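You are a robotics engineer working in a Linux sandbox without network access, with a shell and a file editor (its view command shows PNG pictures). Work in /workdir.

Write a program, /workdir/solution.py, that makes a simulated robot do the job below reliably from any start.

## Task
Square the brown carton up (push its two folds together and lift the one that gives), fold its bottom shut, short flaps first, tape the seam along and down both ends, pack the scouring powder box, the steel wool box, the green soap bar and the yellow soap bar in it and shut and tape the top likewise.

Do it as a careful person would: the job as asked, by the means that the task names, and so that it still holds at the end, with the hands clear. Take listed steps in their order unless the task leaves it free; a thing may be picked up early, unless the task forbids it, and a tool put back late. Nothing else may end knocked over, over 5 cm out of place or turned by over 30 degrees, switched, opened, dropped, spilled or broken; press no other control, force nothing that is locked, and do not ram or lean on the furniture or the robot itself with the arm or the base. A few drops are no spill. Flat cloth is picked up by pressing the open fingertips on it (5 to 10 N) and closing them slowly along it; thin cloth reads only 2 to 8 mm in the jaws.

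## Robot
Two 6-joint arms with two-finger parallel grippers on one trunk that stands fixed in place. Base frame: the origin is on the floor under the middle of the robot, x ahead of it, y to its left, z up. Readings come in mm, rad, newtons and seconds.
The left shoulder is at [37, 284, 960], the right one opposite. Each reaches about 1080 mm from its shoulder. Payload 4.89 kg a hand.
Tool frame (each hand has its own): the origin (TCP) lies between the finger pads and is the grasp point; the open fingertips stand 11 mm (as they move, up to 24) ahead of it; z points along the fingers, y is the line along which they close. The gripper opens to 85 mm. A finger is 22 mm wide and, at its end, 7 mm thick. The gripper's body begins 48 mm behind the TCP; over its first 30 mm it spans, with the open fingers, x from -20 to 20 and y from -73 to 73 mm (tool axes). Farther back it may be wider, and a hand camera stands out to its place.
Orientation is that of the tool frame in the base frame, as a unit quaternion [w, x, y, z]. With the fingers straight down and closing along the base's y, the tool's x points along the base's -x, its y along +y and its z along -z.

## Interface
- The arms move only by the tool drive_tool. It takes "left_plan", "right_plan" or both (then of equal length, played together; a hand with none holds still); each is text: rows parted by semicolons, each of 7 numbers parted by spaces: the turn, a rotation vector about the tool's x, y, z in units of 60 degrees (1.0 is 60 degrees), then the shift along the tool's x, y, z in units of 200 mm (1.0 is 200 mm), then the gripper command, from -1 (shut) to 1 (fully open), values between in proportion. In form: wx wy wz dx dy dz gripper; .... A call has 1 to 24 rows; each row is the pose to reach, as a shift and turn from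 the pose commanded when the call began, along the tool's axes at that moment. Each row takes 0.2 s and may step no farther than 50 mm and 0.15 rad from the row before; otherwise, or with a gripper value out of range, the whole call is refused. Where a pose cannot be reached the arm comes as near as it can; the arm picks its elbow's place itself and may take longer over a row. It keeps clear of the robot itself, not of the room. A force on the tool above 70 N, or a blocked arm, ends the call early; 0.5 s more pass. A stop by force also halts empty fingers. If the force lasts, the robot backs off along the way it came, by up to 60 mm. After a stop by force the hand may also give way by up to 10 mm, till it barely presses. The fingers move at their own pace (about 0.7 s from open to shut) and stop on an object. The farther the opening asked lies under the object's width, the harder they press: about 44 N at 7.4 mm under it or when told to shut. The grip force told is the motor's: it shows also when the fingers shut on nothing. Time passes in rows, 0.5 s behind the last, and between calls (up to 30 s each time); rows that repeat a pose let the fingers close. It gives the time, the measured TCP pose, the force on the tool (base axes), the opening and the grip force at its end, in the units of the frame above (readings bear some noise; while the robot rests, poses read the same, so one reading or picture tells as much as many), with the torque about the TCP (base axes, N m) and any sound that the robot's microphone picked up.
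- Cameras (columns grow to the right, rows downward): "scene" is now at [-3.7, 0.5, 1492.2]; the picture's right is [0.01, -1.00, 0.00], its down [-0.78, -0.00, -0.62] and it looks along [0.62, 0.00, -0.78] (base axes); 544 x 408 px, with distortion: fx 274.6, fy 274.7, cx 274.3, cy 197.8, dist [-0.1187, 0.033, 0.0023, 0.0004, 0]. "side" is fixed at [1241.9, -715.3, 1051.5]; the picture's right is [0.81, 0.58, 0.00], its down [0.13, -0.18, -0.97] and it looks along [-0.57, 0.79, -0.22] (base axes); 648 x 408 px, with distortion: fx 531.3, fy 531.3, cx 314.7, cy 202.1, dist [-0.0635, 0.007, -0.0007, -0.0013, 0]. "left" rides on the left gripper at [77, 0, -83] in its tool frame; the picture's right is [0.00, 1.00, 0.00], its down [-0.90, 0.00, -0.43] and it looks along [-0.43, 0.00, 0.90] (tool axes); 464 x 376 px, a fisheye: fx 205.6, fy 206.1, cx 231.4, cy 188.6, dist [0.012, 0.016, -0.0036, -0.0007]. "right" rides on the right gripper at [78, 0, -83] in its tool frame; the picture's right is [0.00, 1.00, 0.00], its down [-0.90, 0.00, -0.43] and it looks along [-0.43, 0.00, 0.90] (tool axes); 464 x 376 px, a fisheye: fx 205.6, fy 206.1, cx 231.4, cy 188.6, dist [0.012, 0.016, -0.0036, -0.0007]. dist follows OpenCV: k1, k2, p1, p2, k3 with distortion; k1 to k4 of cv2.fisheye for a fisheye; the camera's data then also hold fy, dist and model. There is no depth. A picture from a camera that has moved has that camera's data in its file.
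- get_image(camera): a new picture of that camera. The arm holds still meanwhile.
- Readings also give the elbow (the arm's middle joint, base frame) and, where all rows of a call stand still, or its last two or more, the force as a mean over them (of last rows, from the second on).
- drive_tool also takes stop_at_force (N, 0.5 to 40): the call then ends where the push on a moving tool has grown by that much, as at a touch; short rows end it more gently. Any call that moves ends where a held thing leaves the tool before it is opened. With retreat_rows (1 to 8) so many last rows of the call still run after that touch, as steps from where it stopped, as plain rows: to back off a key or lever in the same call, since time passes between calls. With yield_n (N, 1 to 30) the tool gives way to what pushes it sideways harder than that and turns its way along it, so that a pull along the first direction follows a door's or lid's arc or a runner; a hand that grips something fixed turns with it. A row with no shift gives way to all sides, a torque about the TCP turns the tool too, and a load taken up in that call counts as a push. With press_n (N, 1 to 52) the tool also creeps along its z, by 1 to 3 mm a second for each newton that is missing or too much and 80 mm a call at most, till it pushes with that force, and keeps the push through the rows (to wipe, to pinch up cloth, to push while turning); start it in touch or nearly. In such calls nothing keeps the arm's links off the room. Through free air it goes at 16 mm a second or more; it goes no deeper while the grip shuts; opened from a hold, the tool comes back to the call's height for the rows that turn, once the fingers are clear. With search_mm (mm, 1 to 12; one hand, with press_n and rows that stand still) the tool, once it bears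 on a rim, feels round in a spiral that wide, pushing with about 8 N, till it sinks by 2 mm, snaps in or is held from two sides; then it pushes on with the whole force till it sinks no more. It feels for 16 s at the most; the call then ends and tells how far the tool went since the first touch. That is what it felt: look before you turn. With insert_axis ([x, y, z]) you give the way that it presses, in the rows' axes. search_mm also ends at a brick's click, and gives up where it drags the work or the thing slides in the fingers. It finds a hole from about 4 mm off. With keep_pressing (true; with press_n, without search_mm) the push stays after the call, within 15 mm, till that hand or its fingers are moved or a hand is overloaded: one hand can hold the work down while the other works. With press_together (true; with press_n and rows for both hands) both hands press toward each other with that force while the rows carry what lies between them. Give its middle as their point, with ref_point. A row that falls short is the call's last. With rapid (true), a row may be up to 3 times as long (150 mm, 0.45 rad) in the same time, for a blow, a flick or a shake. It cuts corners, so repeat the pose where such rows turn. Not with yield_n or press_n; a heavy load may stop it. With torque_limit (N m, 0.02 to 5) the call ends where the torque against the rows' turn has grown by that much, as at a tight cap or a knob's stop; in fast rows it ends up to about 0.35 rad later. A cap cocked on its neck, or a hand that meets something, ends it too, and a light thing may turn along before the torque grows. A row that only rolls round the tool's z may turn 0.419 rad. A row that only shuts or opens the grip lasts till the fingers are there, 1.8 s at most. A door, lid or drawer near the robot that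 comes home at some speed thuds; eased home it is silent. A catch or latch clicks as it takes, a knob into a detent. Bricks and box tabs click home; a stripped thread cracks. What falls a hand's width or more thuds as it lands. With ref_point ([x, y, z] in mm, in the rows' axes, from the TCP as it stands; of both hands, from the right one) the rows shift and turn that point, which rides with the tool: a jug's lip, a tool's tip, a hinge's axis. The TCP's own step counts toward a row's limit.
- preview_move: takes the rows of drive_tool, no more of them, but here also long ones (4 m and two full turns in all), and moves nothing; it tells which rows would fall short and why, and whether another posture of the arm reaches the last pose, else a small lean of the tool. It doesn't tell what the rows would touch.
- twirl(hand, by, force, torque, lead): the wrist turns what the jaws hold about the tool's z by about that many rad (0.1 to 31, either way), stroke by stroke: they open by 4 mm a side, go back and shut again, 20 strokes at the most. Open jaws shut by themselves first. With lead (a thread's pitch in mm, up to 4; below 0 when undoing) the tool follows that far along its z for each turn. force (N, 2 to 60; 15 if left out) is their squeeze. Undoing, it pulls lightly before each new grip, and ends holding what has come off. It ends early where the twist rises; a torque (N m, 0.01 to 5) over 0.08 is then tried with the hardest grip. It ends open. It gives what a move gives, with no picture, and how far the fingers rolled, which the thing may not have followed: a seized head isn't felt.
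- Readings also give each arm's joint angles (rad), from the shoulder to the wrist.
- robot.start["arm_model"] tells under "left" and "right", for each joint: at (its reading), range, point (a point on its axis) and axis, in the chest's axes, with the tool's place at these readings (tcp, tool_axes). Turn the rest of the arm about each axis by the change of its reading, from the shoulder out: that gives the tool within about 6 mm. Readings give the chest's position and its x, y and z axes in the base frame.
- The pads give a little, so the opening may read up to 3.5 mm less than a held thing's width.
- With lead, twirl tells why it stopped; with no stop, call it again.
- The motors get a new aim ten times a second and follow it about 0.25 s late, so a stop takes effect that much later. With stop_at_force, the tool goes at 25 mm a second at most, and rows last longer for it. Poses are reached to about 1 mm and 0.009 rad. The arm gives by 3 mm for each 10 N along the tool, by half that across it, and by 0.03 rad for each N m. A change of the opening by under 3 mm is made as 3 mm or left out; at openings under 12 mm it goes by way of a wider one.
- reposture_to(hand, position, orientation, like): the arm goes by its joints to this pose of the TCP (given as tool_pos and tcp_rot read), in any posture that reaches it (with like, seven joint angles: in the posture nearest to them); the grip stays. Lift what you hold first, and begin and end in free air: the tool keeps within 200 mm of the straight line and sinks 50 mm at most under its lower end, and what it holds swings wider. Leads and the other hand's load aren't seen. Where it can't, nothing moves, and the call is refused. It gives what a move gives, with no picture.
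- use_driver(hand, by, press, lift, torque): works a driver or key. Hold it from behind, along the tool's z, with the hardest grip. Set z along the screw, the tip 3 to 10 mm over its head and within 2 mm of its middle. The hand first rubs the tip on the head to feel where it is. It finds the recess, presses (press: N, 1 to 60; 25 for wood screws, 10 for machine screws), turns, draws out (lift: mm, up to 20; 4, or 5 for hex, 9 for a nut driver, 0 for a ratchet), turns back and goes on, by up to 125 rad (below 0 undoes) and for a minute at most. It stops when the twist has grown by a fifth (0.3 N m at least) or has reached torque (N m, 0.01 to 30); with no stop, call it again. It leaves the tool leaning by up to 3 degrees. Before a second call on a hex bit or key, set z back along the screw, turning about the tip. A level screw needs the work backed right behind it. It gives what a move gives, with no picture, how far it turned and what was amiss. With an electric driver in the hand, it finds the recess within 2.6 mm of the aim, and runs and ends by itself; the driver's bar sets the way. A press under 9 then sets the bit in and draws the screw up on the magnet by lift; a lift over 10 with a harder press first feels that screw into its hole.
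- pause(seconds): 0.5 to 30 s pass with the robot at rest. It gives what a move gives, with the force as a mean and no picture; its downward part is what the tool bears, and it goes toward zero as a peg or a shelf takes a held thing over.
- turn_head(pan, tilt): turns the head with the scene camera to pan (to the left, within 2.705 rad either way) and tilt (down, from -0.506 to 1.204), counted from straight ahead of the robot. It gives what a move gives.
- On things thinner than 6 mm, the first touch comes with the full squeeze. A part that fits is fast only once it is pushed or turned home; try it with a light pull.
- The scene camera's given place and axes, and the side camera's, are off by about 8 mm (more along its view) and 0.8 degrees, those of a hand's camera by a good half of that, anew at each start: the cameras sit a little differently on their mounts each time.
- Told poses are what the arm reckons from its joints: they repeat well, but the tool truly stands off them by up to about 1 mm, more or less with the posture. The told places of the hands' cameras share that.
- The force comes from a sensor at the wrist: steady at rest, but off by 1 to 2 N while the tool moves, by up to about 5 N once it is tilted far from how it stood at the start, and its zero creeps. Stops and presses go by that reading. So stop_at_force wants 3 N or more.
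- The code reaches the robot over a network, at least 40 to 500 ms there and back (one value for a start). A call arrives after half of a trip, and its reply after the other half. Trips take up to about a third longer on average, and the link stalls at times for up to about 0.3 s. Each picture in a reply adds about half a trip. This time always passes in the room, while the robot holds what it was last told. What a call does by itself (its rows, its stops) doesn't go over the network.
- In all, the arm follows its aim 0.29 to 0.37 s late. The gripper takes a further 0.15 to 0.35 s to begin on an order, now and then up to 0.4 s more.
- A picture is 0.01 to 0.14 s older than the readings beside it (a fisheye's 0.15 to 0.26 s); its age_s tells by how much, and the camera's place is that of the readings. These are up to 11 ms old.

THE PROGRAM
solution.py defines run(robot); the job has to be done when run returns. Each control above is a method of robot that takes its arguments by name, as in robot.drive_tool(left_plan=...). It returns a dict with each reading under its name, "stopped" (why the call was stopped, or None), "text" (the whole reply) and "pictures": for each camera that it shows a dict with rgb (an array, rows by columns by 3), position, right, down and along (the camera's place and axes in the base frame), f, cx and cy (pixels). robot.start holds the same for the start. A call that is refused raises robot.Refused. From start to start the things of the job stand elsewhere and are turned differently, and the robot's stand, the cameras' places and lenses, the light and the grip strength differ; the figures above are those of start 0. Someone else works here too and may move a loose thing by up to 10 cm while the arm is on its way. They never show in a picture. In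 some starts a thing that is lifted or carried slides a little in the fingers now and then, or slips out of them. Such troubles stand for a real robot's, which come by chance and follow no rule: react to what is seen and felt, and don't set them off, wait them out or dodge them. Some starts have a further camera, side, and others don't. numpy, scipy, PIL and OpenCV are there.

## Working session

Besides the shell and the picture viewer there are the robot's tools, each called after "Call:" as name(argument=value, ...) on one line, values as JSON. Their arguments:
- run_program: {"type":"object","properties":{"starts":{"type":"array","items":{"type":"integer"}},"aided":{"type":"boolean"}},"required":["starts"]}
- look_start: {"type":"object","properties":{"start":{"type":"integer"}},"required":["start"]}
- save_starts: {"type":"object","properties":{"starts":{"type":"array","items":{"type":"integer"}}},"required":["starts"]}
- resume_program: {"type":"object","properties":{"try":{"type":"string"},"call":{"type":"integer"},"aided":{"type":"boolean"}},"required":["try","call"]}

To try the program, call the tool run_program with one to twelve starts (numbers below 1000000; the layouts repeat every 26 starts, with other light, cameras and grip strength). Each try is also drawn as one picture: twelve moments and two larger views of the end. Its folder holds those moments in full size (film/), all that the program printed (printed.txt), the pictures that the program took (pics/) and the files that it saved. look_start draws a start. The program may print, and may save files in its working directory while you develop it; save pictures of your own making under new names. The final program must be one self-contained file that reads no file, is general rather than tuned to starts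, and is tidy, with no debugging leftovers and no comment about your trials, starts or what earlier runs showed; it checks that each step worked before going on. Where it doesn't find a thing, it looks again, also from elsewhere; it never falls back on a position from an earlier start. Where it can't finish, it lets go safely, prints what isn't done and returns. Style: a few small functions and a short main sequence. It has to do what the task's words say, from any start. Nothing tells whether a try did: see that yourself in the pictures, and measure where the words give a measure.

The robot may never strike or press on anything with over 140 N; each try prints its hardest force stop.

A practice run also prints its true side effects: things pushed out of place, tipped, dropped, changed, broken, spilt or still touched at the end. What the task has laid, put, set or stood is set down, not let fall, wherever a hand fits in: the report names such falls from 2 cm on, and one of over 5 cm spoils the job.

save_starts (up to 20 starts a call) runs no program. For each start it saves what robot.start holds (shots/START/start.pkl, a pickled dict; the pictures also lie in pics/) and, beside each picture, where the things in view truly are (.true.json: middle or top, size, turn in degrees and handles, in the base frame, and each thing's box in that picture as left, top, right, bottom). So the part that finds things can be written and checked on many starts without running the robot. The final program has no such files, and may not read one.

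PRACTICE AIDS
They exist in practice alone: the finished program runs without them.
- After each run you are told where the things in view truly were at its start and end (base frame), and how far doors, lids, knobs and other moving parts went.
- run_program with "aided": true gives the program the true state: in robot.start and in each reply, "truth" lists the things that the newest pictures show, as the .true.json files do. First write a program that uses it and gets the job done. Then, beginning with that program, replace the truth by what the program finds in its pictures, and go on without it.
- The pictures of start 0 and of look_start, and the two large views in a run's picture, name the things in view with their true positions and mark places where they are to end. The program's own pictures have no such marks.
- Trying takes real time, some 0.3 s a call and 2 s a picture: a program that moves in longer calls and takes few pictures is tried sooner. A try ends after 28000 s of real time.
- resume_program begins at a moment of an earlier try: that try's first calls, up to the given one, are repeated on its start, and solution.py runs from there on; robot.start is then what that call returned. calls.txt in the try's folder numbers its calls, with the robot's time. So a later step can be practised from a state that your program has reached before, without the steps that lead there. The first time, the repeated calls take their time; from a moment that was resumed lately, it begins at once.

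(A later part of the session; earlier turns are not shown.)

View /workdir/tmp/a.png

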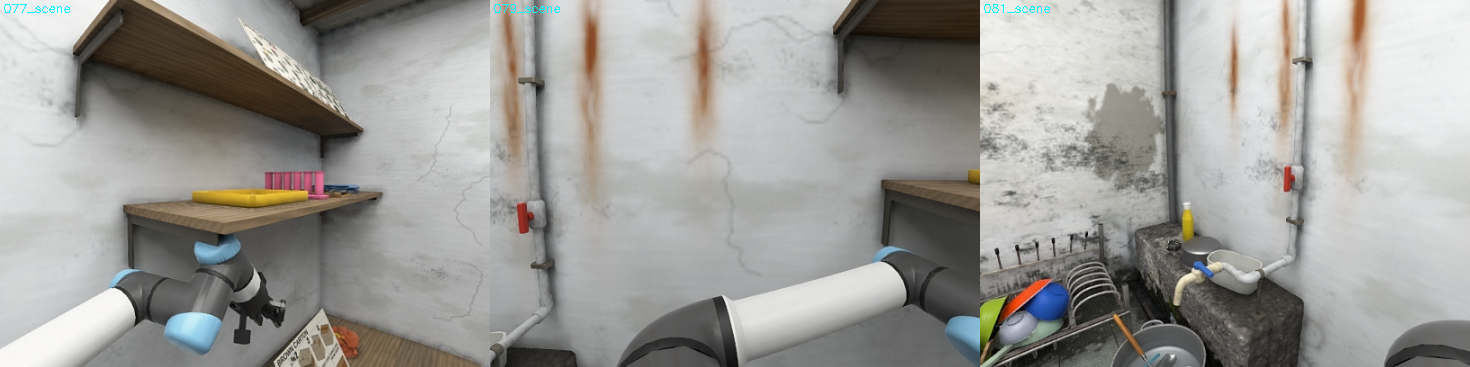

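```bash
cd /workdir && wc -l src/*.py dev/*.py && cat src/a_geo.py src/b_vis.py
```

```text
   92 src/a_geo.py
  182 src/b_vis.py
  141 src/c_things.py
  143 src/d_arm.py
  141 src/e_bot.py
  109 src/f_poses.py
  161 src/g_plan.py
  104 src/h_look.py
  118 src/i_square.py
   16 src/z_main.py
   42 dev/dbg.py
   18 dev/dv.py
   13 dev/e1.py
   27 dev/e10.py
   26 dev/e11.py
   16 dev/e12.py
   28 dev/e13.py
    9 dev/e14.py
   10 dev/e15.py
   20 dev/e2.py
   17 dev/e3.py
   48 dev/e4.py
   29 dev/e5.py
   22 dev/e6.py
   23 dev/e7.py
   12 dev/e8.py
   17 dev/e9.py
    2 dev/ed.py
  200 dev/lib0.py
   45 dev/main.py
   18 dev/show.py
   37 dev/util.py
   37 dev/world.py
   25 dev/x1.py
   47 dev/x2.py
   14 dev/x3.py
 2009 total
"""Erects a flat carton, tapes its bottom, packs four goods in it and tapes its top.

Lengths are in mm and angles in degrees, except for joint angles. Poses are 4 x 4 matrices.
"""
import functools
import itertools

import cv2
import numpy as np
from numpy.linalg import inv, norm
from scipy.ndimage import gaussian_filter1d
from scipy.spatial.transform import Rotation

# ---------------------------------------------------------------- geometry

X, Y, Z = np.eye(3)


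def sind(angle):
    return np.sin(np.radians(angle))


def cosd(angle):
    return np.cos(np.radians(angle))


def unit(v):
    return np.asarray(v, float) / (norm(v, axis=-1, keepdims=True) + 1e-12)


def shift(*offset):
    T = np.eye(4)
    T[:3, 3] = np.ravel(offset)
    return T


def turn(axis, angle, about=(0, 0, 0)):
    T = np.eye(4)
    T[:3, :3] = cv2.Rodrigues(unit(axis) * np.radians(angle))[0]
    T[:3, 3] = about - T[:3, :3] @ about
    return T


def pose(place, z, x):
    """The frame at a place with the given z axis and an x axis as near to x as can be."""
    z, y = unit(z), unit(np.cross(z, x))
    T = shift(place)
    T[:3, :3] = np.transpose([np.cross(y, z), y, z])
    return T


def level(x, y, z, yaw):
    return shift(x, y, z) @ turn(Z, yaw)


def yaw_of(T):
    return np.degrees(np.arctan2(T[..., 1, 0], T[..., 0, 0]))


def at(T, points):
    return np.asarray(points, float) @ T[:3, :3].T + T[:3, 3]


def rotvec(T):
    return Rotation.from_matrix(T[:3, :3]).as_rotvec()


def gap(A, B):
    """Distance and angle between two poses."""
    return norm(A[:3, 3] - B[:3, 3]), np.degrees(norm(rotvec(inv(A) @ B)))


def between(A, B, share):
    T = shift(A[:3, 3] + share * (B[:3, 3] - A[:3, 3]))
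    T[:3, :3] = A[:3, :3] @ cv2.Rodrigues(share * rotvec(inv(A) @ B))[0]
    return T


def plate(corner, one, other):
    return np.asarray(corner, float) + np.array([[0, 0], [1, 0], [1, 1], [0, 1]]) @ np.array([one, other])


def disc(x, y, z, radius):
    return np.array([(x + radius * cosd(a), y + radius * sind(a), z) for a in range(0, 360, 20)])


def block(low, high):
    """The top and the four sides of a box."""
    a, b, c = np.diag(np.subtract(high, low))
    return [plate(high, -a, -b), plate(low, a, c), plate(low, b, c), plate(high, -a, -c), plate(high, -b, -c)]


# ---------------------------------------------------------------- pictures


def ramp(value, low, high):
    return np.clip((value - low) / (high - low), 0, 1)


class Picture:
    """A camera picture that can be read at points of the room."""

    def __init__(self, data, correction=(0, 0, 0)):
        self.data = data
        self.axes = np.array([data['right'], data['down'], data['along']])
        self.eye = data['position'] + correction @ self.axes
        self.rgb = cv2.GaussianBlur(np.asarray(data['rgb'], np.float32), (0, 0), 0.6) / 255

    def project(self, points):
        ray = (points - self.eye) @ self.axes.T
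        k, across = self.data['dist'], norm(ray[..., :2], axis=-1) + 1e-9
        off = np.arctan2(across, ray[..., 2])
        if self.data['model'] == 'fisheye':
            scale = off * np.polyval([*k[::-1], 1], off ** 2) / across
            x, y = ray[..., 0] * scale, ray[..., 1] * scale
            seen = off < 1.09
        else:
            a, b = (ray[..., i] / np.maximum(ray[..., 2], 1) for i in (0, 1))
            r2 = a * a + b * b
            scale = np.polyval([k[4], k[1], k[0], 1], r2)
            x = a * scale + 2 * k[2] * a * b + k[3] * (r2 + 2 * a * a)
            y = b * scale + 2 * k[3] * a * b + k[2] * (r2 + 2 * b * b)
            seen = off < 1.05
        pixel = np.stack([self.data['cx'] + self.data['f'] * x, self.data['cy'] + self.data['fy'] * y], -1)
        return np.where(seen[..., None], pixel, -9).astype(np.float32)

    def colours(self, points):
        """Colours at a two-dimensional array of points; NaN outside the picture."""
        return cv2.remap(self.rgb, self.project(points), None, cv2.INTER_LINEAR, borderValue=(np.nan,) * 3)


def hsv(colours):
    return np.moveaxis(cv2.cvtColor(np.nan_to_num(colours), cv2.COLOR_RGB2HSV), -1, 0)


def tint(hue, width, saturation):
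    """A measure from 0 to 1 of how well colours have a hue and at least a saturation."""
    def likeness(colours):
        h, s, v = hsv(colours)
        return (ramp(abs((h - hue + 180) % 360 - 180), 1.4 * width, 0.6 * width)
                * ramp(s, saturation - 0.08, saturation + 0.08) * ramp(v, 0.06, 0.14))
    return likeness


RED, AMBER, BLUE, BROWN = tint(0, 11, 0.5), tint(33, 12, 0.56), tint(216, 16, 0.36), tint(32, 20, 0.22)


def dark(colours):
    return ramp(hsv(colours)[2], 0.55, 0.3)


def robot_grey(colours):
    _, s, v = hsv(colours)
    return ramp(v, 0.3, 0.2) * ramp(s * v, 0.09, 0.05)


def card(colours):
    """Brown that is lighter and fuller than most of the brown in view, which is the table's."""
    _, s, v = hsv(colours)
    brown = BROWN(colours)
    common = brown >= min(0.5, brown.max())
    return brown * ramp(s / (np.median(s[common]) + 0.01) + v / (np.median(v[common]) + 0.01), 1.9, 2.4)


def white(colours):
    _, s, v = hsv(colours)
    return ramp(s, 0.3, 0.18) * ramp(v, 0.4, 0.6)


CELL = 4
GROUND = np.stack(np.meshgrid(np.arange(100, 1900, CELL), np.arange(-1100, 1000, CELL), 0, indexing='ij'), -1)[:, :, 0]


def spot(pictures, height, patches, yaws, near=(800, 0), within=800):
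    """Finds a level pattern of patches (likeness, outline, weight); gives its score and x, y, yaw."""
    reach = int(max(norm(outline[:, :2], axis=1).max() for _, outline, _ in patches) / CELL) + 2
    i, j = np.nonzero(norm(GROUND[..., :2] - near[:2], axis=-1) < within + reach * CELL)
    ground = GROUND[i.min():i.max(), j.min():j.max()]
    allowed = norm(ground[..., :2] - near[:2], axis=-1) < within
    views = [picture.colours(ground + height * Z) for picture in pictures]
    weights = [1 - robot_grey(view) for view in views]
    maps = {like: np.float32(sum(like(v) * w for v, w in zip(views, weights)) / np.maximum(sum(weights), 0.5))
            for like, _, _ in patches}
    best = (-np.inf, None)
    for yaw in yaws:
        kernels = {like: 0 for like in maps}
        for like, outline, weight in patches:
            corners = np.int32((at(turn(Z, yaw), outline)[:, 1::-1] / CELL + reach) * 16)
            mask = cv2.fillPoly(np.zeros((2 * reach + 1,) * 2, np.float32), [corners], 1, shift=4)
            kernels[like] += mask * weight / mask.sum()
        score = sum(cv2.filter2D(maps[like], -1, kernels[like], borderType=cv2.BORDER_CONSTANT) for like in maps)
        score *= allowed
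        if score.max() > best[0]:
            best = (score.max(), np.array([*ground.reshape(-1, 3)[score.argmax(), :2], yaw], float))
    return best


def edge_points(faces, counts):
    """Points along the faces' edges, the edges' directions and the middles of their faces."""
    starts, ends = np.vstack(faces), np.vstack([np.roll(face, -1, 0) for face in faces])
    middles = np.vstack([face * 0 + face.mean(0) for face in faces])
    edge = np.repeat(np.arange(len(starts)), counts)
    share = np.concatenate([(np.arange(n) + 0.5) / n for n in counts])[:, None]
    return starts[edge] + share * (ends - starts)[edge], (ends - starts)[edge], middles[edge]


def hidden(points, eye, faces):
    """Which points lie behind one of the faces."""
    result = np.zeros(len(points), bool)
    for face in faces:
        normal = unit(np.cross(face[1] - face[0], face[2] - face[1]))
        behind = (points - face[0]) @ normal * np.sign((eye - face[0]) @ normal) < -1
        sides = (points - eye) @ unit(np.cross(face - eye, np.roll(face, -1, 0) - eye)).T
        result |= behind & ((sides > 0.3).all(1) | (sides < -0.3).all(1))
    return result


OFFSETS = np.arange(-90, 91) * 0.0025


def edge_profiles(picture, points, normals, like, contrast):
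    """For each edge point, how much each offset along its outward normal looks like that edge."""
    reach = norm(points - picture.eye, axis=1)[:, None, None] * OFFSETS[:, None]
    colours = picture.colours(points[:, None] + normals[:, None] * reach)
    inner, outer = np.roll(colours, 3, 1), np.roll(colours, -3, 1)
    change = np.log((inner + 0.05) / (outer + 0.05))
    light = change.mean(-1, keepdims=True)
    step = np.tanh(3 * abs(light[..., 0]) + 6 * norm(change - light, axis=-1))
    profiles = np.nan_to_num(like(inner) * (contrast * step + (1 - contrast) * (1 - like(outer))))
    profiles[:, :4] = profiles[:, -4:] = 0
    return profiles


def fit(pictures, shape, guess, spread, like, contrast=0.0, pitch=8):
    """Adjusts the numbers of shape(*numbers), a list of faces, till its edges lie on the pictures' edges.

    Gives the mean edge score and the numbers.
    """
    numbers, spread = np.array(guess, float), np.array(spread, float)
    draws = np.random.default_rng(0).standard_normal((8, 600, len(numbers)))
    counts = np.concatenate([np.ceil(norm(f - np.roll(f, -1, 0), axis=1) / pitch) for f in shape(*numbers)])
    counts = np.maximum(counts, 1).astype(int)
    for scale in (1, 0.4, 0.12):
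        faces = shape(*numbers)
        points, ways, middles = edge_points(faces, counts)
        slopes = np.stack([edge_points(shape(*numbers + 0.01 * d), counts)[0] - points for d in np.diag(spread)], -1)
        profiles, gains = [], []
        for picture in pictures:
            ray = points - picture.eye
            normals = unit(np.cross(ray, ways))
            normals *= np.sign(np.sum(normals * (points - middles), 1, keepdims=True))
            seen = ~hidden(points + 2.5 * unit(middles - points), picture.eye, faces)
            seen &= np.isfinite(picture.colours(points[None])[0, :, 0])
            if seen.any():
                profiles.append(edge_profiles(picture, points[seen], normals[seen], like, contrast))
                gains.append(np.einsum('mi,mik->mk', normals / norm(ray, axis=1, keepdims=True), slopes)[seen])
        if not profiles:
            return 0.0, numbers
        profiles, gains = np.vstack(profiles), np.vstack(gains) * 100 / 0.0025
        mean, root = np.zeros(len(numbers)), scale * np.eye(len(numbers))
        for draw in draws:
            tries = mean + draw @ root.T
            blurred = gaussian_filter1d(profiles, 0.7 + 0.2 * np.median(norm(gains @ root, axis=1)), axis=1)
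            index = np.clip(np.rint(tries @ gains.T).astype(int) + 90, 0, 180)
            score = blurred[np.arange(len(gains)), index].mean(1)
            score -= 0.002 * np.sum(((numbers - guess) / spread + tries) ** 2, 1)
            best = tries[np.argsort(-score)[:40]]
            mean = best.mean(0)
            root = np.linalg.cholesky(np.atleast_2d(np.cov(best.T)) + 0.08 * root @ root.T)
        numbers += mean * spread
    index = np.clip(np.rint(gains @ mean).astype(int) + 90, 2, 178)
    return np.max([profiles[np.arange(len(gains)), index + d] for d in (-2, 0, 2)], 0).mean(), numbers
```

```bash
cd /workdir && cat src/c_things.py
```

```text
# ---------------------------------------------------------------- what the things look like

PADS = [face for side in (43.2, -43.2) for face in (
    np.array([(x, side, z) for x, z in ((11, -25.3), (11, 6.7), (8, 11), (-8, 11), (-11, 6.7), (-11, -25.3))]),
    plate((11, side, -25.3), (0, 0.16 * side, 0), (0, 0, 32)))]

GOODS = {'scouring powder box': (tint(22, 9, 0.55), (100, 55, 38)),
         'steel wool box': (tint(268, 22, 0.33), (80, 55, 36)),
         'green soap bar': (tint(135, 25, 0.33), (85, 52, 30)),
         'yellow soap bar': (tint(54, 10, 0.42), (85, 52, 30))}
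TABLE, TRAY, FLAT = (1200, 800, 0), (210, 260, 13), (370, 253, 8)
LEAFLET = plate((-210, 0, 0), (420, 0, 0), (0, 124, 265))
TRAY_FLOOR = 4

# The tape gun lies on its side plate; x points to its head, z is up.
HUB, ROLLER = np.array([36, 7, 55.0]), np.array([141.5, -50.5, 29])
HANDLE = block((-152, -29, 14), (-27, -9, 44))
GUN = HANDLE + [disc(*HUB, 37)]

# The erected carton's frame lies amid its walls; x runs along its seams, z toward its top.
OUTSIDE = np.array([114, 79, 52.5])
TUBE, OPEN_BOX, SHUT_BOX = ((-OUTSIDE - bottom * Z, OUTSIDE + top * Z) for bottom, top in ((74, 74), (0, 74), (0, 0)))
LYING, UPSIDE_DOWN = turn(X, -90), turn(X, 180)

COVERS = {'robot': [((-200, -560, 650), (150, 560, 1020)), ((-200, -120, 1020), (60, 120, 1600))],
          'table': [((-600, -400, -60), (600, 400, 0))],
          'back of the table': [((-600, 130, 0), (600, 400, 65)), ((-1500, 420, -700), (1500, 600, 1500))],
          'leaflet': [((-210, 0, 0), (210, 100, 297))],
          'tray': [((-105, -130, 0), (105, 130, 15))],
          'flat carton': [((0, -127, 0), (370, 127, 12)), ((370, -65, 0), (410, 65, 12))],
          'gun': [((-20, -62, 0), (154, 62, 58)), ((-153, -30, 0), (-20, -8, 46))],
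          **{name: [((-a / 2, -b / 2, 0), (a / 2, b / 2, c))] for name, (_, (a, b, c)) in GOODS.items()}}


def rectangle(length, width, z=0):
    return plate((-length / 2, -width / 2, z), (length, 0, 0), (0, width, 0))


def box(size):
    return block((-size[0] / 2, -size[1] / 2, 0), (size[0] / 2, size[1] / 2, size[2]))


def patch(like, length, width, margin):
    """The pattern of a rectangle that has a look which its surroundings lack."""
    share = length * width / ((length + 2 * margin) * (width + 2 * margin))
    return [(like, rectangle(length, width), 1 / (1 - share)),
            (like, rectangle(length + 2 * margin, width + 2 * margin), -1 / (1 - share))]


def best_fit(pictures, shape, guess, spread, like, **options):
    """The best of several fits from guesses round the given one."""
    guesses = guess + np.random.default_rng(1).standard_normal((5, len(guess))) * spread * 0.8
    return max((fit(pictures, shape, g, spread, like, **options) for g in [guess, *guesses]), key=lambda f: f[0])


def camera_correction(picture, tool):
    """How far a hand camera truly sits from its told place, in its own axes, judged by the open finger pads."""
    score, offset = best_fit([picture], lambda *offset: [at(tool @ shift(offset), face) for face in PADS],
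                             np.zeros(3), (4, 4, 5), dark, contrast=1, pitch=2)
    return score, picture.axes @ tool[:3, :3] @ -offset


def settle(pictures, faces, height, guess, spread, like, **options):
    """Fits the faces of a rigid thing that stands at a height; gives the edge score and its frame."""
    score, (x, y, yaw) = best_fit(pictures, lambda x, y, yaw: [at(level(x, y, height, yaw), f) for f in faces],
                                  guess, spread, like, **options)
    return score, level(x, y, height, yaw)


def find_table(pictures, table):
    _, guess = spot(pictures, table, patch(BROWN, *TABLE[:2], 60), range(0, 180, 3), (950, 0), 700)
    return settle(pictures, [rectangle(*TABLE)], table, guess, (20, 20, 2), BROWN, contrast=0.5, pitch=25)


def find_leaflet(pictures, table):
    foot = [(white, plate((-205, 0, 0), (410, 0, 0), (0, 20, 0)), 1),
            (BROWN, plate((-250, -30, 0), (500, 0, 0), (0, 22, 0)), 1)]
    _, guess = spot(pictures, table[2, 3] + 5, foot, range(0, 360, 4), table[:3, 3], 280)
    return settle(pictures, [LEAFLET], table[2, 3], guess, (25, 25, 4), white, contrast=0.7, pitch=15)


def find_tray(pictures, height, near, within):
    _, guess = spot(pictures, height + 8, patch(BLUE, *TRAY[:2], 25), range(0, 180, 6), near, within)
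    return settle(pictures, [rectangle(*TRAY)], height, guess, (12, 12, 5), BLUE)


def find_flat_carton(pictures, height, near, within):
    """The flat carton's frame has its origin on fold A, the one nearer to the slots, and x toward fold C."""
    _, guess = spot(pictures, height + 8, patch(card, *FLAT[:2], 25), range(0, 180, 5), near, within)
    score, middle = settle(pictures, [rectangle(*FLAT)], height, guess, (14, 14, 5), BROWN, contrast=1)

    def slots(frame):
        across = [[(150 + d, y, 9) for d in range(-14, 15)] for y in (*range(-115, -55, 4), *range(58, 118, 4))]
        light = np.vstack([picture.colours(at(frame, across)).mean(-1) for picture in pictures])
        return np.nansum(np.minimum(1 - light.min(1) / np.minimum(light[:, 0], light[:, -1]), 0.4))

    return score, max((middle @ turn(Z, a) @ shift(-FLAT[0] / 2, 0, 0) for a in (0, 180)), key=slots)


def find_gun(pictures, height, near, within):
    pattern = [(RED, disc(*HUB, 32), 0.5), (AMBER, disc(*HUB, 54), 0.5), (AMBER, disc(*HUB, 37), -0.25),
               (RED, plate((-150, -36, 0), (120, 0, 0), (0, 34, 0)), 0.5)]
    _, guess = spot(pictures, height + 50, pattern, range(0, 360, 8), near, within)
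    return settle(pictures, GUN, height, guess, (10, 10, 8), RED, pitch=4)


def find_good(name, pictures, height, near, within):
    colour, size = GOODS[name]

    def wrapper(colours):
        return np.maximum(colour(colours), white(colours))

    pattern = [(colour, rectangle(*size), 2), *patch(wrapper, *size[:2], 12)]
    _, guess = spot(pictures, height + TRAY_FLOOR + size[2], pattern, range(0, 180, 10), near, within)
    return settle(pictures, box(size), height + TRAY_FLOOR, guess, (8, 8, 8), colour, contrast=0.3, pitch=4)


def carton_faces(frame, extent, corner=90):
    """The walls with their open flaps, and the ends that are shut; corner is the angle at fold A."""
    along, across = 228 * X, 158 * np.array([cosd(corner), -sind(corner), 0])
    low, high = (plate(end[2] * Z - (along + across) / 2, along, across) for end in extent)
    walls = [np.array([low[i - 1], low[i], high[i], high[i - 1]]) for i in range(4)]
    return [at(frame, face) for face in walls + [end for end in (low, high) if abs(end[0, 2]) == OUTSIDE[2]]]


def rested(frame, extent, height, corner=90):
    """The frame of the carton, raised or lowered till its lowest point is at a height."""
    return shift(0, 0, height - np.min(carton_faces(frame, extent, corner), (0, 1))[2]) @ frame


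def find_carton(pictures, height, guess, extent, corner, doubt):
    """Fits the carton on the side that the guess rests on; doubt is how far place and corner may be off."""
    def frame(x, y, yaw, corner):
        return rested(shift(x, y, 0) @ turn(Z, yaw, guess[:3, 3]) @ guess, extent, height, corner)

    score, numbers = best_fit(pictures, lambda *numbers: carton_faces(frame(*numbers), extent, numbers[3]),
                              np.array([0, 0, 0, corner]), (doubt[0], doubt[0], doubt[0] / 3, doubt[1]),
                              BROWN, contrast=1)
    return score, frame(*numbers), numbers[3]
```

```bash
cd /workdir && cat src/d_arm.py src/e_bot.py
```

```text
# ---------------------------------------------------------------- the arms' shape and reach

L, R = 'left', 'right'
OTHER = {L: R, R: L}
MIRROR = {L: np.array([1, -1, 1]), R: np.ones(3)}
SHOULDER = np.array([60, -420, 960])
UPPER_ARM, FOREARM, WRIST_ASIDE, WRIST_ON, HAND = 425, 392, 134, 100, 242
JOINT_RANGE = np.array([[-1.2, -1.0, 0.0, -1.1, 0.15, -3.05], [1.6, 1.9, 2.8, 4.7, 2.9, 3.05]])
HAND_CAMERA = np.array([77, 0, -83])
PARKED = {L: pose((440, 330, 1090), (0.45, -0.3, -0.85), -X), R: pose((470, -420, 1090), (0.45, 0.3, -0.85), -X)}


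def ahead(opening):
    """How far the fingertips stand ahead of the TCP."""
    return np.interp(opening, [0, 20, 40, 60, 85], [24, 23.5, 21.3, 18, 11])


def dot(a, b):
    return np.sum(a * b, -1)


def arm_plane(swing):
    zero = 0 * swing
    return np.stack([np.cos(swing), np.sin(swing), zero], -1), np.stack([-np.sin(swing), np.cos(swing), zero], -1)


def joints_for(side, T):
    """Joint angles for tool poses, and the slack in reach and joint range (below 0: not reachable)."""
    x, z, place = (T[..., :3, i] * MIRROR[side] for i in (0, 2, 3))
    wrist = place - HAND * z - SHOULDER
    radius = np.maximum(norm(wrist[..., :2], axis=-1), WRIST_ASIDE)
    swing = np.arctan2(wrist[..., 1], wrist[..., 0]) - np.arcsin(WRIST_ASIDE / radius)
    out, aside = arm_plane(swing)
    link = unit(np.cross(z, aside))
    end = wrist - WRIST_ON * link - WRIST_ASIDE * aside
    bend = np.arccos(np.clip((dot(end, end) - UPPER_ARM ** 2 - FOREARM ** 2) / (2 * UPPER_ARM * FOREARM), -1, 1))
    lift = np.arctan2(dot(end, out), end[..., 2]) - np.angle(UPPER_ARM + FOREARM * np.exp(1j * bend))
    nod = (lift + bend + np.arctan2(link[..., 2], dot(link, out)) + 1.33) % (2 * np.pi) - 1.33
    roll = np.arctan2(dot(np.cross(x, link), z), -dot(link, x))
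    joints = np.stack([swing, lift, bend, nod, np.arccos(np.clip(dot(z, aside), -1, 1)), roll], -1)
    in_range = np.minimum(joints - JOINT_RANGE[0], JOINT_RANGE[1] - joints).min(-1)
    return joints, np.min([UPPER_ARM + FOREARM - 1 - norm(end, axis=-1), 200 * in_range, radius - 200], 0)


def links(side, joints):
    """Tool poses for joint angles, and the centres of the spheres that cover the arm."""
    swing, lift, bend, nod, tilt, roll = np.moveaxis(joints[..., None], -2, 0)
    out, aside = arm_plane(swing[..., 0])
    upper, fore, link = (np.sin(a) * out + np.cos(a) * Z for a in (lift, lift + bend, lift + bend - nod + np.pi / 2))
    elbow = SHOULDER + UPPER_ARM * upper
    end = elbow + FOREARM * fore
    z = np.cross(aside, link) * np.sin(tilt) + aside * np.cos(tilt)
    x = -link * np.cos(roll) - np.cross(z, link) * np.sin(roll)
    x, z, place = (v * MIRROR[side] for v in (x, z, end + WRIST_ASIDE * aside + WRIST_ON * link + HAND * z))
    T = np.zeros(x.shape[:-1] + (4, 4)) + np.eye(4)
    T[..., :3, :] = np.stack([x, np.cross(z, x), z, place], -1)
    centres = ([elbow + 145 * aside - d * upper for d in (0, 90, 180)] + [end - d * fore for d in range(65, 400, 65)]
               + [end + d * aside for d in (-10, 55)] + [end + WRIST_ASIDE * aside + d * link for d in (-15, 45)])
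    return T, np.stack(centres, -2) * MIRROR[side]


ARM_RADII = [75, 60, 55, 45, 45, 45, 45, 55, 62, 50, 45, 50, 45]


def hand_spheres(opening):
    """Rows of x, y, z and radius in the tool frame: first the fingers, then the body, the wrist and the camera."""
    half, tip = opening / 2, ahead(opening)
    finger = [(6, half + 4, tip - 5, 5), (-6, half + 4, tip - 5, 5), (0, half + 6, tip - 24, 10),
              (0, half + 14, tip - 48, 15), (0, 48 + half / 5, -60, 18), (0, 20, -66, 22)]
    return np.array([(x, y * s, z, r) for x, y, z, r in finger for s in (1, -1)]
                    + [(0, 0, z, 43) for z in (-110, -155, -200)]
                    + [(0, 0, -255, 50), (85, 0, -92, 27), (55, 0, -118, 18), (-48, 0, -107, 25)])


def body(side, joints, opening, load=()):
    """Centres and radii of the spheres that cover an arm, its hand and what that holds."""
    T, arm = links(side, joints)
    hand = np.vstack([hand_spheres(opening), *load])
    centres = hand[:, :3] @ np.swapaxes(T[..., :3, :3], -1, -2) + T[..., None, :3, 3]
    return np.concatenate([centres, arm], -2), np.r_[hand[:, 3], ARM_RADII]


def clearance(spheres, solids):
    """The least distance from spheres to solids, each given as frame, low corner, high corner."""
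    least = np.inf
    for frame, low, high in solids:
        local = at(inv(frame), spheres[0])
        beyond = np.maximum(np.subtract(low, local), local - high)
        least = np.minimum(least, norm(np.maximum(beyond, 0), axis=-1) + np.minimum(beyond.max(-1), 0) - spheres[1])
    return least.min(-1)


def separation(one, other):
    squares = dot(one[0], one[0])[..., None] + dot(other[0], other[0])[..., None, :]
    distances = np.sqrt(abs(squares - 2 * one[0] @ np.swapaxes(other[0], -1, -2)))
    return (distances - one[1][:, None] - other[1]).min((-1, -2))


def search(merit, mean, spread, rounds=6, count=150):
    """Looks for the numbers with the highest merit by ever narrower sampling; gives merit and numbers."""
    random = np.random.default_rng(0)
    best, root = np.array([mean], float), np.diag(spread)
    for _ in range(rounds):
        tries = np.vstack([best, best[:3].mean(0) + random.standard_normal((count, len(spread))) @ root.T])
        merits = merit(tries)
        best = tries[np.argsort(-merits)[:count // 10]]
        root = np.linalg.cholesky(0.8 * np.atleast_2d(np.cov(best.T)) + 0.2 * root @ root.T)
    return merits.max(), best[0]


def polyline(corners, steps):
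    shares = np.linspace(0, 1, steps + 1)[1:, None]
    points = corners[..., :-1, None, :] + shares * np.diff(corners, axis=-2)[..., None, :]
    return points.reshape(corners.shape[:-2] + (-1, corners.shape[-1]))


def route(start, goal, room):
    """Joint angles that lead from start to goal such that room(joints), the clearance, stays ample; or None."""
    ends = room(np.array([start, goal]))
    lever = np.array([700, 700, 500, 300, 300, 120])

    def corners(detours):
        via = detours[:, :12].reshape(-1, 2, 6) + detours[:, None, 12:18]
        via += [start, goal] + np.clip(detours[:, 18:, None], 0, 1) * [goal - start, start - goal]
        return np.concatenate([via[:, :1] * 0 + start, via, via[:, :1] * 0 + goal], 1)

    def lack(path):
        wanted = [min(e, 35) + norm((path - q) * lever, axis=-1) / 6 for e, q in zip(ends, (start, goal))]
        return np.maximum(np.minimum(np.minimum(*wanted), 35) - room(path), 0).max(-1)

    def merit(detours):
        way = corners(detours)
        return -norm(np.diff(way, axis=1) * lever, axis=-1).sum(1) - 40 * lack(polyline(way, 12))

    straight = np.r_[np.zeros(18), 0.3, 0.3]
    for wide, rounds in ((0, 0), (0.12, 8), (0.3, 14), (0.5, 20)):
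        detour = search(merit, straight, [wide / 2] * 12 + [wide] * 6 + [0.3] * 2, rounds)[1] if wide else straight
        path = polyline(corners(detour[None])[0], 40)
        if lack(path) < 5 or wide and room(path).min() > min(12, ends.min() - 3):
            return path
    return None


# ---------------------------------------------------------------- driving the robot


class Trouble(Exception):
    """A step did not work."""


class Slipped(Trouble):
    """A held thing has left the hand."""


def tool_pose(reply, side):
    T = shift(reply[side + '_tool_pos'])
    T[:3, :3] = Rotation.from_quat(np.roll(reply[side + '_tcp_rot'], -1)).as_matrix()
    return T


class Bot:
    """The robot, with the poses last commanded and what is known of the things round it."""

    def __init__(self, robot):
        self.robot, self.reply = robot, robot.start
        self.aim = {side: self.tool(side) for side in (L, R)}
        self.opening = {side: min(85, self.width(side)) for side in (L, R)}
        self.loads = {}
        self.corrections = dict.fromkeys((L, R, 'scene'), (0, 0, 0))
        self.idle = {L, R}
        self.solids = {}
        self.note('robot', np.eye(4))
        self.sounds = ''
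        self.table = 740  # the usual height of a table, till it is felt

    def tool(self, side):
        return tool_pose(self.reply, side)

    def width(self, side):
        return self.reply[side + '_gripper_width']

    def force(self, side):
        return np.array(self.reply[side + '_wrist_force'])

    def look(self, camera):
        return Picture(self.robot.get_image(camera=camera)['pictures'][camera], self.corrections[camera])

    def drive(self, rows, **options):
        """One call of drive_tool; rows holds a list of poses for each hand that moves."""
        def text(side, T):
            step = inv(self.aim[side]) @ T
            numbers = (*rotvec(step) / np.radians(60), *step[:3, 3] / 200, self.opening[side] / 42.5 - 1)
            return ' '.join(f'{n:.5f}' for n in numbers)

        plans = {side + '_plan': '; '.join(text(side, T) for T in poses) for side, poses in rows.items()}
        self.reply = self.robot.drive_tool(**plans, **options)
        self.sounds += self.reply.get('heard', '')
        stopped = self.reply['stopped'] or next((key for key in self.reply if 'out of reach' in key), '')
        for side in (L, R):
            self.aim[side] = self.tool(side) if stopped else rows.get(side, [self.aim[side]])[-1]
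        return stopped

    def move(self, paths, openings=(), pace=45, hold=0, **options):
        """Takes hands together through their poses, at pace mm a row. Tells whether a touch ended it."""
        self.opening.update(openings)
        self.idle -= set(paths)
        paths = {side: [self.aim[side], *np.reshape(path, (-1, 4, 4))] for side, path in paths.items()}
        rows = {side: [] for side in paths}
        for legs in zip(*(zip(path, path[1:]) for path in paths.values())):
            count = 1 + int(np.max([np.divide(gap(*leg), (pace, min(8.2, pace / 3))) for leg in legs]))
            for side, leg in zip(paths, legs):
                rows[side] += [between(*leg, (i + 1) / count) for i in range(count)]
        rows = {side: poses + poses[-1:] * hold for side, poses in rows.items()}
        while any(rows.values()):
            stopped, done = self.drive({side: poses[:24] for side, poses in rows.items()}, **options), 24
            if 'as much as was asked' in stopped:
                return True
            if 'held thing left' in stopped:
                if any(side + ' hand' in stopped for side in self.loads):
                    raise Slipped('a thing slipped out of the hand')
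                done = int(stopped.split()[3]) - 1
            elif stopped:
                raise Trouble(stopped)
            rows = {side: poses[done:] for side, poses in rows.items()}
        return False

    def grip(self, side, opening):
        self.move({side: self.aim[side]}, {side: opening}, hold=2)
        return self.width(side)

    def back_off(self, *sides, by=60):
        self.move({side: self.aim[side] @ shift(0, 0, -by) for side in sides})
        self.idle |= set(sides)

    def rise(self, side, by=60):
        self.move({side: shift(by * Z) @ self.aim[side]})

    def note(self, name, frame, boxes=None):
        """Keeps where a thing is, and the boxes that cover it."""
        self.solids[name] = [(frame, low, high) for low, high in boxes or COVERS[name]]
        return frame

    def frame(self, name):
        return self.solids[name][0][0]

    def obstacles(self, *without):
        return [solid for name, parts in self.solids.items() if name not in without for solid in parts]

    def joints(self, side):
        return joints_for(side, self.aim[side])[0]

    def spheres(self, side, joints=None):
        return body(side, self.joints(side) if joints is None else joints, self.opening[side], self.loads.get(side, ()))

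    def room(self, side, joints):
        """The clearance of an arm at these joint angles from all things and from the other arm."""
        spheres = self.spheres(side, joints)
        return np.minimum(clearance(spheres, self.obstacles()), separation(spheres, self.spheres(OTHER[side])))

    def travel(self, side, goal, opening=None):
        """Takes a hand through free air to a pose. An idle arm that is in its way is parked first."""
        other = OTHER[side]
        if opening is not None:
            self.opening[side] = opening
        end, slack = joints_for(side, goal)
        if other in self.idle and separation(self.spheres(side, np.linspace(self.joints(side), end, 9)),
                                             self.spheres(other)).min() < 50:
            self.idle -= {side}
            self.park(other)
        path = route(self.joints(side), end, lambda joints: self.room(side, joints)) if slack > -1 else None
        if path is None:
            raise Trouble(f'there is no free way for the {side} arm')
        poses, kept = links(side, path)[0], [self.aim[side]]
        for T, after in zip(poses, poses[1:]):
            if max(np.divide(gap(kept[-1], after), (45, 8.2))) >= 1:
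                kept.append(T)
        self.move({side: kept[1:] + [goal]})

    def park(self, *sides):
        for side in sides:
            if max(gap(self.aim[side], PARKED[side])) > 5:
                self.travel(side, PARKED[side])
```

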